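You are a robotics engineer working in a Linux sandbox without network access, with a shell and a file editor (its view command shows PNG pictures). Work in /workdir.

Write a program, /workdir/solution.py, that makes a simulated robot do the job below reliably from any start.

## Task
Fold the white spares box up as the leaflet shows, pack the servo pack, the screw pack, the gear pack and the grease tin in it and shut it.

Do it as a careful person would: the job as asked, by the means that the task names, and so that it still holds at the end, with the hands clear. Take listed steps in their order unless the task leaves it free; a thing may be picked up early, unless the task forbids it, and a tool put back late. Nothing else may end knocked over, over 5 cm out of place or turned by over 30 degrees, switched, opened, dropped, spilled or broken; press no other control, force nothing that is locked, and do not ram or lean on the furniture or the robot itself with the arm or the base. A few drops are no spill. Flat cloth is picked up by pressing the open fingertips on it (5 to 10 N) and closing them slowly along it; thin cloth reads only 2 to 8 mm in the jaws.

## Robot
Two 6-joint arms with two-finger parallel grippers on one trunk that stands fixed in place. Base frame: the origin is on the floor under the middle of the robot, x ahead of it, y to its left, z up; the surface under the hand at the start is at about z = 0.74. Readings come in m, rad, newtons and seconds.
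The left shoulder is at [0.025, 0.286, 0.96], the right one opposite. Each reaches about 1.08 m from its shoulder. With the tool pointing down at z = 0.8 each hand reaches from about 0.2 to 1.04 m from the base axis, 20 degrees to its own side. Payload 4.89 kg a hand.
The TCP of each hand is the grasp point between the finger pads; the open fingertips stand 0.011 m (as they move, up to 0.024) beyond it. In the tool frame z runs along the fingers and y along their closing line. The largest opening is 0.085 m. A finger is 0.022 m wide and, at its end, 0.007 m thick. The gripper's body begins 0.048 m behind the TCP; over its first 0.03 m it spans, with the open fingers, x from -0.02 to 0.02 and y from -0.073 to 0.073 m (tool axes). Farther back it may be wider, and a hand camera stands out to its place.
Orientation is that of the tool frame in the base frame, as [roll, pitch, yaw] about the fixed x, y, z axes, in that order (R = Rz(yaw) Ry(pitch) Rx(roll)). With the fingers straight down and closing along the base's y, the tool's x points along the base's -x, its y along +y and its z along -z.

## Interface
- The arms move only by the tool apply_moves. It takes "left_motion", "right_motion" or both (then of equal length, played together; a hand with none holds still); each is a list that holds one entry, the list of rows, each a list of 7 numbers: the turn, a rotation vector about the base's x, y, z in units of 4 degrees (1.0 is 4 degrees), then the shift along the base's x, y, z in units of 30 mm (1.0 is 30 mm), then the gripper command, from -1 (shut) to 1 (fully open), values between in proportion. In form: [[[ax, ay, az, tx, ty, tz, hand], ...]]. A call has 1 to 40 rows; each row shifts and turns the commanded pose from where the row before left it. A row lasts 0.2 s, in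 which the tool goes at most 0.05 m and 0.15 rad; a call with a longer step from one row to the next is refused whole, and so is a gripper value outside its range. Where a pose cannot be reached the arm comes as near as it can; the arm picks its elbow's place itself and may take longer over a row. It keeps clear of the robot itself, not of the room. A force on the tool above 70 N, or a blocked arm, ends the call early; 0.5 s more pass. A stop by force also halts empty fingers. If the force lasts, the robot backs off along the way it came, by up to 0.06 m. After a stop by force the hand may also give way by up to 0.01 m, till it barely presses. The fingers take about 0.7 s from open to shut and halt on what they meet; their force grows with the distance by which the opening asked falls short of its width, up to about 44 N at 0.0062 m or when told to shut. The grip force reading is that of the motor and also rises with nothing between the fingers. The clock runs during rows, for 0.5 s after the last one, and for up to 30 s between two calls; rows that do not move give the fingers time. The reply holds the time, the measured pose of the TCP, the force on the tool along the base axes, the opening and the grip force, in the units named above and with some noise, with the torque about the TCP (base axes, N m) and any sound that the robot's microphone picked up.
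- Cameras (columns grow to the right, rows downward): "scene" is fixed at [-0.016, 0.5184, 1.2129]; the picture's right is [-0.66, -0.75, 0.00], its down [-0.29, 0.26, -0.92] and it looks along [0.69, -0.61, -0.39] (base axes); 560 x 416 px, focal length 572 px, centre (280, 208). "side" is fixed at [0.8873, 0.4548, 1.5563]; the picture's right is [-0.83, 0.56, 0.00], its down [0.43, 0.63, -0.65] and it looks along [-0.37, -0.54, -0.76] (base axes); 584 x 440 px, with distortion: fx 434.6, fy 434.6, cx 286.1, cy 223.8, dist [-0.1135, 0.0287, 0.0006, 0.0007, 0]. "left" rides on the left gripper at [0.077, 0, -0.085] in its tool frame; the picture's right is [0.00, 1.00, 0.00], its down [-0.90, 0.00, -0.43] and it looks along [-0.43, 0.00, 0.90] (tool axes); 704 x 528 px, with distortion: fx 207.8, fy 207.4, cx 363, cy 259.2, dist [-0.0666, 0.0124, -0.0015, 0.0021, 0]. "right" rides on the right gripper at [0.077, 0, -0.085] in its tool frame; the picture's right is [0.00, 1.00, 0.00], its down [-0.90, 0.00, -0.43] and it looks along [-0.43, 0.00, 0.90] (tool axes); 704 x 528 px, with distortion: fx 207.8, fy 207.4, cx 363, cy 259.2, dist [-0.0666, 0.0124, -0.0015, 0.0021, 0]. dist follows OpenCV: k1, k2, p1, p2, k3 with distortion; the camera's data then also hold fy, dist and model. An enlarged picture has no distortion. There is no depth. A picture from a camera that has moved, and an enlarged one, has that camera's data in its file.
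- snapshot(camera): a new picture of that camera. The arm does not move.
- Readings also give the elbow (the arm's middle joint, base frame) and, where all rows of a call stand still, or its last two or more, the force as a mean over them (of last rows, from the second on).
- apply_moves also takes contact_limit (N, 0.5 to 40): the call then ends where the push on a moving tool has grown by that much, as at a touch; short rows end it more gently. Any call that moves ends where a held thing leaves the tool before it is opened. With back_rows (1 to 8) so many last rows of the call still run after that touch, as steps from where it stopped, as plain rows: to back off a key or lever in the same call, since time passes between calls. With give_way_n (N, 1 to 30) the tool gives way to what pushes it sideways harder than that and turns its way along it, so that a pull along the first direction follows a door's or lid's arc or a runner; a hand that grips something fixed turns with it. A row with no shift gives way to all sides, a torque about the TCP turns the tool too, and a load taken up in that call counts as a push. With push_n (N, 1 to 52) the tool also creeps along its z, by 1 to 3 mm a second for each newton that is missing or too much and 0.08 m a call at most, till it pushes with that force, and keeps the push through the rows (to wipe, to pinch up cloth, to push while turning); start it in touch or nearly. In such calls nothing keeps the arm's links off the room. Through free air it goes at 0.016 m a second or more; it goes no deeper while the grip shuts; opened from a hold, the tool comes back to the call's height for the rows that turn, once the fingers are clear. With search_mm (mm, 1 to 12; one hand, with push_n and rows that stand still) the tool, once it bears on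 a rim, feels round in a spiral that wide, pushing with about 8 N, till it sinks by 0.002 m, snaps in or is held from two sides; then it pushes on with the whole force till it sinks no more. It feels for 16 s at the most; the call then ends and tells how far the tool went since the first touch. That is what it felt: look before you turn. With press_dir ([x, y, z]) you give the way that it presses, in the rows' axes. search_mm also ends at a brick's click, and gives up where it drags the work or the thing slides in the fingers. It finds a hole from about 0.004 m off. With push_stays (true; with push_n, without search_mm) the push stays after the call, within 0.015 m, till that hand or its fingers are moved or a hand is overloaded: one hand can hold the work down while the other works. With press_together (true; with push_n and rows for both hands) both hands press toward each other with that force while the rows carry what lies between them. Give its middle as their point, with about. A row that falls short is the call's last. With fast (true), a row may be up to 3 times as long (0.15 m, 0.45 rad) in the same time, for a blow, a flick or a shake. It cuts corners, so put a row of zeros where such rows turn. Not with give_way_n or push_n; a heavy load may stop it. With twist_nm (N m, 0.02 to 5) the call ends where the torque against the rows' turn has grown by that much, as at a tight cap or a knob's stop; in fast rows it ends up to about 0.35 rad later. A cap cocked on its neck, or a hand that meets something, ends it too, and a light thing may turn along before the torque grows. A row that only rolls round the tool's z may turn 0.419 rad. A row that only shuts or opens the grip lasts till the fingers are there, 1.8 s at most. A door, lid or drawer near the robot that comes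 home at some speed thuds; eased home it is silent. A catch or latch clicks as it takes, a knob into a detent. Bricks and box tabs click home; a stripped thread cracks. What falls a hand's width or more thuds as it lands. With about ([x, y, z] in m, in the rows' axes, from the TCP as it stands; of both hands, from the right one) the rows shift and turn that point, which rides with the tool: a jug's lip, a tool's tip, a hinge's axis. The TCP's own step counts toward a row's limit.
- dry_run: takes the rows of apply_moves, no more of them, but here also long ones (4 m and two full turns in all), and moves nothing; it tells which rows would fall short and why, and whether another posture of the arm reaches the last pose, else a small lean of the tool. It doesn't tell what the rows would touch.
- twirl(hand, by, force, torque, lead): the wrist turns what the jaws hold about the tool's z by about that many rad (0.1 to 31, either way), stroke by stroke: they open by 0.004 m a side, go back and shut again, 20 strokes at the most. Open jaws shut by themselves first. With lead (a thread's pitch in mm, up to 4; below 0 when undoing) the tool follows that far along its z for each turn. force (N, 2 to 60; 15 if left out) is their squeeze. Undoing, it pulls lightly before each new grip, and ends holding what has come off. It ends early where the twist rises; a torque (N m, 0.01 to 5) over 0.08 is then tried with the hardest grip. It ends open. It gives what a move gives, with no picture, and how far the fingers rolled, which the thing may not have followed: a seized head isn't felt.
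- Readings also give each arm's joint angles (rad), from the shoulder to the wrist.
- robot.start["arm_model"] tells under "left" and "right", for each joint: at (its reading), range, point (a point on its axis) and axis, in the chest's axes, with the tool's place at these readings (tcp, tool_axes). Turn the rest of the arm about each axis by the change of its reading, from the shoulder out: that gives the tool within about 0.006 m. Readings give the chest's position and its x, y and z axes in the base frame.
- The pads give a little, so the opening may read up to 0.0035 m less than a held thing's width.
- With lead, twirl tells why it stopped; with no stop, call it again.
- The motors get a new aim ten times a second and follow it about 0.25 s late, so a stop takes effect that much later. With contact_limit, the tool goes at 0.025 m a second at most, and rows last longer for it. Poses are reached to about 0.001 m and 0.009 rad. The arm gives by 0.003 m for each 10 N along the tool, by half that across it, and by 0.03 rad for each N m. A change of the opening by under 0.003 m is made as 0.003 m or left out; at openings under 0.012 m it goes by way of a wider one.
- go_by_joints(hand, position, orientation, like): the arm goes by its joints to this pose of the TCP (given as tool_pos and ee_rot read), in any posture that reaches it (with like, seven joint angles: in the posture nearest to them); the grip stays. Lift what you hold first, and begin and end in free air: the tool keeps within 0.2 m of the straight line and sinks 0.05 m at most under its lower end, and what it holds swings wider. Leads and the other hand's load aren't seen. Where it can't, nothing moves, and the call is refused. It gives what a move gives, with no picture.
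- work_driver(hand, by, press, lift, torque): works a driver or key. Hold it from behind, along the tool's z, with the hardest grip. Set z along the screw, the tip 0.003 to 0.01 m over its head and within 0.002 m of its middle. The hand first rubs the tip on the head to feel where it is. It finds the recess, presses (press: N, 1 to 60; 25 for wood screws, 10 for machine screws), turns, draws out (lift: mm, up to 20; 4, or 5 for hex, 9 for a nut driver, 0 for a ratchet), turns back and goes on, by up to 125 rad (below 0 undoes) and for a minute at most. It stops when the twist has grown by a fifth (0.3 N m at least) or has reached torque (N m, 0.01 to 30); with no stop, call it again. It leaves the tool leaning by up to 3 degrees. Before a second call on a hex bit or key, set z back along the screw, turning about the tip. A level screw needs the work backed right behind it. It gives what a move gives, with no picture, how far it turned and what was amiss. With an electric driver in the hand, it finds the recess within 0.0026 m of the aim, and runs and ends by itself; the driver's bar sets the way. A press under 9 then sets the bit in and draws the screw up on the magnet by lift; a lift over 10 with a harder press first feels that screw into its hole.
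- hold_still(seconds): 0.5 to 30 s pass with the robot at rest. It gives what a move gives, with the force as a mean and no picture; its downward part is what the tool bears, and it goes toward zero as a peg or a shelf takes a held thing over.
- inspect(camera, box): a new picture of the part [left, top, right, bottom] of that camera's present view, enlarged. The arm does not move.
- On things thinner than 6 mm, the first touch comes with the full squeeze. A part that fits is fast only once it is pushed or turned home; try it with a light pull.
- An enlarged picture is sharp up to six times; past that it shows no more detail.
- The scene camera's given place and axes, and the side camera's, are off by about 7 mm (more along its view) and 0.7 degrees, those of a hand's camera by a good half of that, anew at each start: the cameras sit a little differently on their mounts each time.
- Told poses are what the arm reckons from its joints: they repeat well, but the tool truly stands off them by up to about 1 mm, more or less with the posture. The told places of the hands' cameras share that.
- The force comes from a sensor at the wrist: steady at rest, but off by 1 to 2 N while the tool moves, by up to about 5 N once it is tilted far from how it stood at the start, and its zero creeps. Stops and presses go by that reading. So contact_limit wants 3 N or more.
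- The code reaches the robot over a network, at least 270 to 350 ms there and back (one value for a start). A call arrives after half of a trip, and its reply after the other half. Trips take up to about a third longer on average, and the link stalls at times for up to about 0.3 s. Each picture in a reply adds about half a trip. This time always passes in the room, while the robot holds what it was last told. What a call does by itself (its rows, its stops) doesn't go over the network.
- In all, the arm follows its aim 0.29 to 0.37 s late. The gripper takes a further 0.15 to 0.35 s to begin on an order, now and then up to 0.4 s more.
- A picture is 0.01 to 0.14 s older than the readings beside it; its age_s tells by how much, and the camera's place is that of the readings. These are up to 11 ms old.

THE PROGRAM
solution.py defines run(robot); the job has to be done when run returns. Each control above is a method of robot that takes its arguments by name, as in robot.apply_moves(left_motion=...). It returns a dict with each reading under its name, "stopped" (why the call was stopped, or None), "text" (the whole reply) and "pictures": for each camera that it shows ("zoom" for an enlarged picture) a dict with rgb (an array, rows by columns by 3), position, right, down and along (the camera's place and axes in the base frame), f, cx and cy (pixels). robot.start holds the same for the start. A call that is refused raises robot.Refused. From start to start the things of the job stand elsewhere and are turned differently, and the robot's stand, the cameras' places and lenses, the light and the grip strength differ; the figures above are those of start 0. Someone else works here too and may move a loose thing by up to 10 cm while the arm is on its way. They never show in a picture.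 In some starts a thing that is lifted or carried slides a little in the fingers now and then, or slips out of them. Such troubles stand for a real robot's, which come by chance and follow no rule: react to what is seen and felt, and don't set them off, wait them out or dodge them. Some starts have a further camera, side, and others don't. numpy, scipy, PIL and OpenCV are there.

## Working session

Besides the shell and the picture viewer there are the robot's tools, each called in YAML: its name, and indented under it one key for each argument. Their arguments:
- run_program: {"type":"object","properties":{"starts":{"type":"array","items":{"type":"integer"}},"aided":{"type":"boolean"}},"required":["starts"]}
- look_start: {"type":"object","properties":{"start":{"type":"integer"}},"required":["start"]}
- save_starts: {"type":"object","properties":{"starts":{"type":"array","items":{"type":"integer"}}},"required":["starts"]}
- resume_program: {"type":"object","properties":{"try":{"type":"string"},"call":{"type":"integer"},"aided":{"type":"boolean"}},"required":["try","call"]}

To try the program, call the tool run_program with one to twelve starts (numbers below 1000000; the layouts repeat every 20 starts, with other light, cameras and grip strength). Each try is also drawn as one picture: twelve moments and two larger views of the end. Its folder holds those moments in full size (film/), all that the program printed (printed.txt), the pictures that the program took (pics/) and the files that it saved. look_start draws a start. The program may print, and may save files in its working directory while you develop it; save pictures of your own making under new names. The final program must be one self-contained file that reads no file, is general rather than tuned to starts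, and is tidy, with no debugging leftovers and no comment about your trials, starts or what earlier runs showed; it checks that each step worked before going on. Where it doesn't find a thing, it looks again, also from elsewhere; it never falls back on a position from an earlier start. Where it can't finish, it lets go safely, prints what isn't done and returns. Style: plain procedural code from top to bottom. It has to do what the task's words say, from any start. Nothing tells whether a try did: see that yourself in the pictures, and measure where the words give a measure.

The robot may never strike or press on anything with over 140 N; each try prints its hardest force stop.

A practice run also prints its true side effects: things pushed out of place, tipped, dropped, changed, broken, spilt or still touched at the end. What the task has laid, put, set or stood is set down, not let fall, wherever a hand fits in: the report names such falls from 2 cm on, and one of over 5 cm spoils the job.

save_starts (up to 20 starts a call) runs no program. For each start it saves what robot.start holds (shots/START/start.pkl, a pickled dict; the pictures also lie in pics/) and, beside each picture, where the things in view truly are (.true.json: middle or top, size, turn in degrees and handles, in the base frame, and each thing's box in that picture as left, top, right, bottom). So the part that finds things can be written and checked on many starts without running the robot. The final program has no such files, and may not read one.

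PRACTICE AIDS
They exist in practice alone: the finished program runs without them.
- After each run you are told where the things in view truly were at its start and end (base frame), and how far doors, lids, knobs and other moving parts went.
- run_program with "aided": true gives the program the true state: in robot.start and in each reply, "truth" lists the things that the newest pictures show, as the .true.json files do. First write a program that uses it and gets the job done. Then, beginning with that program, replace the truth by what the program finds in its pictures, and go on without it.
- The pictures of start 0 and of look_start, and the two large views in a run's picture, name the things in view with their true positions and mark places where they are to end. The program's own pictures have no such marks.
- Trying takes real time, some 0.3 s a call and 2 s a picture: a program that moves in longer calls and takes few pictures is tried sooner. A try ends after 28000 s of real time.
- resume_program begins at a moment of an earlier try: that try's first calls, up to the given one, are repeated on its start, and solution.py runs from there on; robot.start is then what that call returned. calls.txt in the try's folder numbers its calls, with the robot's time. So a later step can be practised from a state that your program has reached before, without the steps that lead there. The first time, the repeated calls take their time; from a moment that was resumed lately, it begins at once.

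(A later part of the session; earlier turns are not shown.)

```bash
cd /workdir; for r in 022 023 024 025 026; do echo "== $r"; sed -n '/^def run/,$p' runs/${r}*/solution.py | cut -c1-260;  grep -E "^#|heard" runs/${r}*/printed.txt | cut -c1-130 | head -14; done
```

```text
== 022
def run(robot):
    init(robot); box_truth()
    s=-1; h='left'; x=35
    def at(g,lean,z=9): 
        return jaws(s,s*x,(-63.3,z),(-63.3+g*cs(lean)[0],z+g*cs(lean)[1]))
    move(left=[tip([s*x,-63.5+27,22],ori(180),54),tip([s*x,-63.5+27,9],ori(180),54)]); zoom('side',(0,-40,20),70,tag='low')
    move(left=[at(g,0) for g in range(51,26,-3) for _ in (0,1)]); zoom('side',(0,-40,20),70,tag='27')
    park(1); 
    R=ori(180); c=lambda g: at(g,0)[:2]+(-1,)
    move(left=[c(25)]*4); zoom('side',(0,-40,20),70,tag='squeezed')
    for lean in (4,8,12):
        g=S['r']['left_finger_gap']*1000
        move(left=[at(g,lean)[:2]+(-1,)]*4,rstep=0.02); zoom('side',(0,-40,20),70,tag='lean %d'%lean)
    g=S['r']['left_finger_gap']*1000
    move(left=[at(g,0)[:2]+(-1,)]*4,rstep=0.03); zoom('side',(0,-40,20),70,tag='upright')
    move(left=[tip([s*x,-58.5,12],R,g) for g in (16,22,28,28)]); zoom('side',(0,-40,20),70,tag='open')
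#2 low box [0.595, 0.049] -89.0 0 bw=0 fw=87 iw=46 lbe=84 lfe=89 ls=89 rbe=81 rfe=89 rlw=0 rs=89 wt=87
#5 27 box [0.593, 0.049] -89.0 1 bw=-0 fw=88 iw=73 lbe=84 lfe=90 ls=89 lid=0 rbe=80 rfe=90 rs=89 wt=86
#8 squeezed box [0.602, 0.05] -89.0 0 bw=-1 fw=90 iw=110 lbe=84 lfe=90 ls=89 rbe=80 rfe=90 rs=89 wt=70
#10 lean 4 box [0.594, 0.05] -89.0 4 bw=-1 fw=90 iw=110 lbe=84 lfe=90 ls=89 rbe=80 rfe=90 rs=89 wt=71
#12 lean 8 box [0.593, 0.05] -89.0 8 bw=-1 fw=90 iw=109 lbe=84 lfe=90 ls=89 rbe=80 rfe=90 rs=89 wt=71
#14 lean 12 box [0.593, 0.05] -89.0 12 bw=-1 fw=90 iw=109 lbe=84 lfe=90 ls=89 rbe=80 rfe=90 rs=89 wt=71
#16 upright box [0.593, 0.049] -89.0 0 bw=-1 fw=90 iw=109 lbe=84 lfe=90 ls=89 rbe=80 rfe=90 rs=89 wt=71
#18 open box [0.593, 0.05] -89.0 0 bw=-0 fw=90 iw=109 lbe=84 lfe=90 ls=89 rbe=80 rfe=90 rs=89 wt=70
== 023
def run(robot):
    init(robot); box_truth()
    park(-1); seat(1); park(1); zoom('scene',(0,-60,30),tag='seated')
    R=ori(180); at=lambda y,z,g: tip([0,-58.5+y,z],R,g)
    move(left=[at(0,100,30),at(0,100,30),at(0,25,30)]+[at(0,25,9)[:2]+(-1,)]*3+[at(-45,26,9)[:2]+(-1,),at(-45,25,9)[:2]+(-1,)]+[at(-45,25,30)]*3+[at(-45,100,30)])
    park(-1,y=170); zoom('scene',(0,100,30),200,tag='moved'); box_truth()
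    press(-1,20,180); wing(1); park(1,y=170); park(-1,y=170); press(1,20,180); wing(-1,176); park(-1,y=170); park(1,y=170); press(-1,35,170); flap(1); park(1,y=170); park(-1,y=170)
    zoom('scene',(0,180,20),tag='creased'); zoom('side',(0,180,20),tag='creased'); pivots()
#6 seating box [0.593, 0.05] -89.0 0 bw=-0 fw=90 iw=108 lbe=84 lfe=90 ls=89 rbe=80 rfe=90 rs=89 wt=70
#9 seated box [0.593, 0.05] -89.0 0 bw=-0 fw=90 iw=108 lbe=84 lfe=90 ls=89 rbe=80 rfe=90 rs=89 wt=70
#12 moved box [0.547, 0.049] -89.0 0 bw=-0 iw=108 llw=0 lid=0 flap=0 rbe=80 rfe=90 rlw=0 rs=89 wt=70
#20 wing held box [0.548, 0.05] -89.0 0 bw=-0 lbe=84 llw=0 ls=86 lid=0 flap=0 rbe=80 rlw=166 rs=86
#32 wing held box [0.548, 0.048] -89.0 0 bw=-0 lbe=84 llw=172 ls=86 lid=0 flap=0 rbe=80 rlw=92 rs=86
#44 flap held box [0.545, 0.052] -90.0 0 bw=-0 lbe=84 llw=96 ls=86 lid=0 flap=92 rbe=80 rlw=92 rs=86
#49 creased box [0.546, 0.053] -90.0 0 bw=-0 lbe=84 llw=96 ls=86 lid=0 flap=48 rbe=80 rlw=92 rs=86
#50 creased box [0.546, 0.053] -90.0 0 bw=-0 lbe=84 llw=96 ls=86 lid=0 flap=48 rbe=80 rlw=92 rs=86
== 024
def run(robot):
    init(robot); box_truth()
    park(-1)
    move(right=[tip([-30,10,100],ori(0),85),tip([-30,10,15],ori(0),60)])
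    close_up('right',(45,-55,3),35); close_up('right',(0,-55,15),100); close_up('right',(27,-55,3),15); close_up('right',(63,-55,3),15)
    T=S['truth']
    for k,t in T.items():
        if 'pivot' in t: print(k,Bx(t['pivot']).round(1),Bx(t['centre']).round(1),t['now'],[Bx(q).round(1) for q in t.get('handles',[])])
#4  box [0.593, 0.05] -89.0 0 bw=-0 fw=90 iw=109 lbe=84 lfe=90 ls=89 rbe=80 rfe=90 rs=89 wt=70
#6  box [0.593, 0.05] -89.0 0 bw=-0 fw=90 iw=109 lbe=84 lfe=90 ls=89 rbe=80 rfe=90 rs=89 wt=70
#8  box [0.593, 0.05] -89.0 0 bw=-0 fw=90 iw=109 lbe=84 lfe=90 ls=89 rbe=80 rfe=90 rs=89 wt=70
#10  box [0.593, 0.05] -89.0 0 bw=-0 fw=90 iw=109 lbe=84 lfe=90 ls=89 rbe=80 rfe=90 rs=89 wt=70
== 025
def run(robot):
    init(robot); box_truth()
    R=ori(0,10); x=45
    move(right=[tip([x,-58,100],R),tip([x,-58,62],R),tip([x,-58,62],R)],say=False); sync('right')
    move(right=tip([x,-58,58],R),say=False); bear('right',tip([x,-58,57],R),12); zoom('scene',(0,-60,30),tag='pressing'); exact()
    L=ori(180)
    for g in (11,7,3,0,11,20):
        move(left=[tip([-35,-58.5,10],L,9)[:2]+(g/42.5-1,)]*5); zoom('scene',(0,-60,30),tag='gap %d'%g); exact()
    print(S['r']['text'][-700:]); print(list(S['r'].keys()))
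#5 pressing box [0.592, 0.049] -89.0 0 bw=-0 fw=90 iw=108 lbe=84 lfe=90 ls=89 lid=0 rbe=80 rs=89 wt=70
#7 gap 11 box [0.592, 0.049] -89.0 0 bw=-0 fw=90 iw=108 lbe=84 lfe=90 ls=89 lid=0 rbe=80 rs=89 wt=70
#9 gap 7 box [0.592, 0.05] -88.0 0 bw=-0 fw=90 iw=108 lbe=84 lfe=90 ls=89 lid=0 rbe=80 rs=89 wt=70
#11 gap 3 box [0.592, 0.049] -89.0 0 bw=-0 fw=90 iw=108 lbe=84 lfe=90 ls=89 lid=0 rbe=80 rs=89 wt=70
#13 gap 0 box [0.592, 0.049] -89.0 0 bw=-0 fw=90 iw=105 lbe=84 lfe=90 ls=89 lid=0 rbe=80 rs=89 wt=76
  >> heard: click, click
#15 gap 11 box [0.592, 0.049] -89.0 0 bw=-0 fw=90 iw=95 lbe=84 lfe=90 ls=89 rbe=80 rfe=90 rs=89 wt=84
#17 gap 20 box [0.592, 0.049] -89.0 0 bw=-0 fw=90 iw=95 lbe=84 lfe=90 ls=89 rbe=80 rfe=90 rs=89 wt=84
== 026
def run(robot):
    init(robot); box_truth()
    move(right=up(hold('right'),30),say=False); park(1)
    R=ori(180); at=lambda y,z,g: tip([-35,-58.5+y,z],R,g)
    move(left=[at(0,25,20)]+[at(0,25,9)[:2]+(-1,)]*3+[at(-45,26,9)[:2]+(-1,),at(-45,25,9)[:2]+(-1,)]+[at(-45,25,30)]*3+[at(-45,100,30)],say=False)
    park(-1,y=170); zoom('scene',(0,100,30),200,tag='moved'); box_truth()
    press(-1,20,180); wing(1,174); park(1,y=170); park(-1,y=170); box_truth(); press(1,20,180); wing(-1,174); park(-1,y=170); park(1,y=170); box_truth(); press(-1,35,170); flap(1); park(1,y=170); park(-1,y=170)
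    zoom('scene',(0,100,20),200,tag='creased'); box_truth()
    hold_front(-1); rock(-1); raise_lid(1); let_go_front(-1); park(-1,y=-50); park(1,y=-50)
    snap('scene'); box_truth(); S['things']=dict(S['truth'])
    for n in ITEMS: pack(n)
    zoom('side',(0,50,20),200,tag='packed')
#5 moved box [0.547, 0.048] -89.0 0 bw=-0 fw=90 iw=96 llw=0 flap=0 rbe=80 rfe=90 rlw=0 rs=89 wt=83
#13 wing held box [0.547, 0.049] -89.0 0 bw=-0 lbe=84 llw=0 ls=89 lid=0 flap=0 rbe=80 rlw=172 rs=89
#25 wing held box [0.546, 0.047] -89.0 0 bw=-0 lbe=84 llw=171 ls=89 lid=0 flap=0 rbe=80 rlw=95 rs=89
#37 flap held box [0.544, 0.05] -90.0 0 bw=-0 lbe=84 llw=95 ls=89 lid=0 flap=93 rbe=80 rlw=95 rs=89
#42 creased box [0.545, 0.05] -90.0 0 bw=-0 lbe=84 llw=95 ls=89 lid=0 flap=48 rbe=80 rlw=95 rs=89
#46 rocked box [0.571, 0.05] -90.0 48 bw=43 fw=90 iw=98 lbe=86 lfe=90 ls=89 rbe=85 rlw=95 rs=89 wt=82
#48 down box [0.544, 0.049] -90.0 1 bw=15 fw=90 iw=99 lbe=84 lfe=90 ls=89 rbe=80 rlw=95 rs=89 wt=82
#51 60 box [0.544, 0.05] -90.0 0 fw=90 iw=99 lbe=84 lfe=90 ls=89 lid=47 flap=66 rlw=95 rs=89 wt=82
#53 90 box [0.544, 0.049] -90.0 0 fw=90 iw=99 lbe=85 lfe=90 ls=89 lid=57 flap=64 rfe=90 rlw=95 wt=82
#55 lid box [0.544, 0.049] -90.0 0 bw=11 fw=90 iw=99 lbe=85 lfe=90 ls=89 rbe=81 rfe=90 rs=89 wt=82
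#57 free box [0.544, 0.049] -90.0 0 bw=11 fw=90 iw=99 lbe=85 lfe=90 ls=89 rbe=81 rfe=90 rs=89 wt=82
#61  box [0.544, 0.049] -90.0 0 fw=90 iw=98 lbe=85 lfe=90 llw=95 ls=89 rbe=81 rfe=90 rs=89 wt=80
#90 packed box [0.544, 0.05] -90.0 0 fw=90 iw=99 lbe=85 lfe=90 llw=95 ls=89 rbe=81 rfe=90 rs=89 wt=80
```

```bash
cd /workdir; for r in 029 033 036; do echo "== $r"; grep -E "^#|heard" runs/${r}*/printed.txt | cut -c1-120 | awk '!s[$2 $3]++' | head -14; done; grep -E " tip " runs/036*/printed.txt | cut -c1-120;  grep -E " tip " runs/033*/printed.txt | cut -c1-120; grep -E "edge off|bear|then" runs/026*/printed.txt runs/021*/printed.txt runs/020*/printed.txt -h | head -30
```

```text
== 029
#1  box [0.545, 0.05] -90.0 0 bw=-0 lbe=84 llw=95 ls=89 lid=0 flap=48 rbe=80 rlw=95 rs=89
#10 rocked box [0.517, 0.05] -90.0 86 bw=86 fw=90 iw=98 lbe=89 llw=95 ls=89 lid=1 rbe=89 rs=89 wt=82
#13 down box [0.544, 0.05] -90.0 0 bw=38 fw=90 iw=98 lbe=85 ls=89 lid=0 rbe=85 rfe=90 rs=89 wt=82
#17  box [0.544, 0.05] -90.0 0 bw=38 fw=90 iw=98 lbe=85 llw=95 ls=89 rbe=85 rfe=90 rs=89 wt=81
#49 start box [0.544, 0.05] -90.0 0 bw=38 fw=90 iw=98 ls=89 lid=0 rbe=85 rfe=90 rlw=95 rs=89 wt=81
#52 110 box [0.543, 0.052] -89.0 0 bw=45 fw=90 iw=98 ls=89 lid=0 rbe=86 rfe=90 rlw=95 rs=89 wt=81
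#55 78 box [0.541, 0.056] -88.0 2 bw=68 fw=90 iw=98 lbe=88 ls=89 lid=-3 rbe=88 rlw=96 rs=89 wt=81
#58 62 box [0.527, 0.096] -69.0 7 bw=90 fw=90 iw=98 lbe=90 ls=89 lid=-40 rbe=90 rlw=112 rs=89 wt=81
#61 30 box [0.531, 0.1] -70.0 15 bw=91 fw=90 iw=98 lbe=95 ls=89 lid=-50 rbe=94 rlw=110 rs=89 wt=81
#64 45 box [0.528, 0.102] -69.0 15 bw=91 fw=91 iw=98 lbe=111 ls=89 lid=-39 rbe=112 rlw=120 rs=89 wt=81
== 033
#1  box [0.544, 0.05] -90.0 0 fw=90 iw=98 lbe=85 lfe=90 llw=95 ls=89 rbe=85 rlw=95 rs=89 wt=81
#6 45 box [0.542, 0.05] -90.0 0 bw=90 fw=90 iw=98 lbe=90 lfe=90 llw=95 lid=42 flap=48 rlw=95 wt=81
#10 57 box [0.529, 0.051] -90.0 0 bw=90 lbe=90 llw=95 ls=89 lid=42 flap=48 rbe=90 rlw=95 rs=89 wt=81
#13 on flap box [0.537, 0.051] -90.0 0 bw=84 fw=90 iw=98 lbe=89 llw=95 lid=64 flap=79 rbe=89 rlw=95 wt=81
#16 behind box [0.538, 0.051] -90.0 0 bw=84 fw=90 iw=98 lbe=89 lfe=90 lid=65 flap=78 rbe=89 rfe=90 wt=81
#19 flap box [0.539, 0.051] -91.0 0 bw=84 fw=90 iw=98 lbe=89 lfe=90 lid=66 flap=109 rbe=89 rfe=90 wt=81
#22 in box [0.54, 0.051] -90.0 0 bw=86 fw=89 iw=98 lbe=89 lfe=90 lid=76 flap=116 rbe=89 rfe=90 wt=81
== 036
#1  box [0.544, 0.05] -90.0 0 fw=90 iw=98 lbe=85 lfe=90 llw=95 ls=89 rbe=85 rlw=95 rs=89 wt=81
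#6 57 box [0.543, 0.05] -90.0 0 bw=90 fw=90 iw=98 lbe=90 lfe=90 llw=95 lid=55 flap=48 rbe=90 wt=81
#9 over box [0.542, 0.05] -90.0 0 bw=90 lbe=90 llw=95 ls=89 lid=55 flap=48 rbe=90 rlw=95 rs=89 wt=81
#12 on flap box [0.543, 0.05] -90.0 0 bw=88 fw=90 iw=98 lbe=89 llw=95 lid=66 flap=61 rbe=89 rlw=95 wt=81
#15 behind box [0.543, 0.05] -90.0 0 bw=88 fw=90 iw=98 lbe=89 lfe=90 lid=65 flap=61 rbe=89 rfe=90 wt=81
#18 flap box [0.543, 0.05] -90.0 0 bw=87 fw=90 iw=98 lbe=89 lfe=90 lid=67 flap=96 rbe=89 rfe=90 wt=81
#21 in box [0.543, 0.05] -90.0 0 bw=88 fw=90 iw=98 lbe=89 lfe=90 lid=74 flap=96 rbe=89 rfe=90 wt=81
#26 held box [0.543, 0.05] -90.0 0 bw=86 fw=90 iw=98 lfe=90 lid=78 flap=95 rbe=89 rfe=90 rlw=95 wt=81
#29 let go box [0.543, 0.05] -90.0 0 bw=86 fw=90 iw=98 lbe=89 llw=94 lid=78 flap=94 rbe=89 rlw=95 wt=81
#32 58 box [0.543, 0.05] -90.0 0 bw=88 iw=98 lbe=90 llw=93 lid=93 flap=87 rbe=90 rlw=94 rs=89 wt=81
#36 flush box [0.543, 0.05] -90.0 0 bw=88 fw=90 iw=98 lbe=90 lfe=90 lid=94 flap=86 rbe=90 rfe=90 wt=81
#39 free box [0.543, 0.05] -90.0 0 bw=88 fw=90 iw=98 lbe=90 lfe=90 lid=94 flap=86 rbe=90 rfe=90 wt=81
  t=555.0 l tip [ -0.3 -72.   39.7] err [-0.4 -0.7  0.2] rot 0.3 F [ 1.5 -1.   1.7] gap 0.0 
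  t=561.0 r tip [-0.7 66.6 93.5] err [-0.6  0.1 -0.2] rot 0.3 F [0.3 2.6 1.3] gap 0.0 
  t=566.0 r tip [-0.7 29.8 74.4] err [-0.7  0.3  0.7] rot 0.2 F [1.  2.3 4. ] gap 0.0 
  t=570.8 l tip [ -0.1 -75.7 142.5] err [-0.1 -0.3  0.5] rot 0.4 F [-0.3  0.2 -0.5] gap 0.0 
  t=575.4 l tip [ -0.3 -71.7  89.1] err [-0.3 -1.4  0.8] rot 0.1 F [ 0.5 -0.9  1.6] gap 0.0 
  t=579.9 r tip [-0.2 67.8 42.9] err [-0.2  0.6  0.4] rot 0.2 F [-0.7  2.6  1.2] gap 0.0 
  t=584.3 l tip [ -0.  -60.4  76.1] err [-0.2 -1.8  0.8] rot 0.3 F [ 0.5 -3.6  2.2] gap 0.0 
  t=589.0 l tip [  0.1 -63.9  54. ] err [-0.1 -1.1  2. ] rot 0.2 F [ 0.6 -1.3  3.3] gap 0.0 
  t=591.6 l tip [  0.1 -63.8  53.7] err [-0.1 -1.1  5.6] rot 0.3 F [-0.5 -2.6 11.4] gap 0.0 
  t=595.0 r tip [-0.6 13.7 86.6] err [-0.3 -0.6 -0.4] rot 0.2 F [-0.2  1.4  0. ] gap 0.0 
  t=597.4 r tip [-0.8 14.3 70. ] err [-0.5  0.1  1. ] rot 0.3 F [ 0.1 -1.1  5.2] gap 0.0 
  t=604.3 l tip [ -0.9 -93.9  98.7] err [-1.  -1.1  0.7] rot 0.2 F [ 0.6  0.6 -0.1] gap 0.0 
  t=607.7 r tip [-0.9 14.2 56.1] err [-0.6  0.   1.1] rot 0.3 F [ 0.2 -0.5  5.8] gap 0.0 
  t=610.4 l tip [ -0.3 -56.3  60.8] err [-0.3 -1.3  0.8] rot 0.5 F [0.2 0.6 0.6] gap 0.0 
  t=612.4 l tip [ -0.5 -56.1  54.6] err [-0.5 -1.1  2.6] rot 0.5 F [ 0.1 -0.7  6. ] gap 0.0 
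  t=616.2 l tip [ -0.2 -82.2 130.4] err [-0.3 -1.3  0.4] rot 0.6 F [-0.5  0.5 -0.2] gap 0.0 
  t=616.2 r tip [ -0.3  36.  125.9] err [ 0.  -0.2 -1.1] rot 0.3 F [-0.5  0.9 -0.2] gap 0.0 
  t=555.0 l tip [ -0.3 -67.3  41.5] err [-0.3 -0.4  0. ] rot 0.2 F [ 1.6 -0.3  1.8] gap 0.0 
  t=561.0 r tip [-0.3 66.8 93.6] err [-0.3  0.3 -0.1] rot 0.1 F [0.4 2.7 1.9] gap 0.0 
  t=565.2 r tip [-0.7 34.7 81.4] err [-0.7 -0.   0.9] rot 0.1 F [-1.4  2.   4.1] gap 0.0 
  t=571.9 r tip [-0.8 29.2 74.8] err [-0.8 -0.   1.5] rot 0.4 F [-0.7  2.   3.5] gap 0.0 
  t=577.1 l tip [ -0.  -64.3  88.4] err [0.1 0.  0.9] rot 0.5 F [ 0.3 -1.1  1.2] gap 0.0 
  t=581.5 r tip [-0.6 66.5 43. ] err [-0.5 -0.1  0.4] rot 0.3 F [-0.1  1.4  0.6] gap 0.0 
  t=585.5 l tip [ -0.2 -51.8  76.3] err [-0.2 -0.7  0.7] rot 0.2 F [ 0.6 -3.5  2.6] gap 0.0 
  t=590.2 l tip [ -0.3 -54.5  55.8] err [-0.1  0.9  2.9] rot 0.4 F [0.3 1.4 3.7] gap 0.0 
   bear [-1.9 -2.1 21.7] radial -0.7 slid [-0.4  0.1 -0.7]
   then [-0.4 -0.8 21.9]
   edge off -0.9 felt [ 9.6 -0.9  3.8] end [ 5.9 -0.5  2.2]
   bear [-0.3  4.5 20.3] radial 2.3 slid [ 0.5  0.1 -1.1]
   then [-0.3  1.6 18.5]
   edge off -0.3 felt [-9.2 -0.3  4.9] end [-6.4 -0.5  2.7]
   bear [-0.3 -1.5 21.2] radial 0.4 slid [ 0.7  0.4 -0.9]
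   then [-0.3 -1.2 21.6]
   edge off -0.4 felt [0.3 9.5 2.5] end [2.4 7.1 1.7]
   bear [-0.9 -3.5 19.3] radial 1.0 slid [-0.8 -0.2 -2.6]
   then [ 1.2 -1.3 18.5]
   edge off -0.1 felt [  0.7 -10.7   2.5] end [ 1.8 -6.9  8.2]
   bear [-0.7  2.4 20.7] radial 1.0 slid [ 0.3 -0.5 -1.1]
   then [ 0.9  1.3 20.8]
   edge off -0.3 felt [-11.   -0.9   5.5] end [-8.7 -1.6  4.5]
   bear [-0.7 -0.9 24.6] radial -0.1 slid [ 0.   1.  -0.8]
   then [-0.5 -1.  24.3]
   edge off 0.8 felt [10.1 -0.6  5.6] end [ 7.8 -2.6  4.8]
   bear [-2.1 -2.9 24.9] radial -0.3 slid [-0.5  0.6 -1. ]
   then [-0.9 -1.1 24.9]
   bear [-3.3  3.1 26.1] radial -0.6 slid [-0.1 -0.9 -1. ]
   then [-1.7  1.8 28.3]
   bear [-2.4 -1.7 22.5] radial -1.1 slid [-0.1 -0.2 -2.8]
   then [ 0.9 -1.6 22.8]
   edge off 0.3 felt [  2.  -10.6   8.6] end [-0.4 -5.8  4.1]
```

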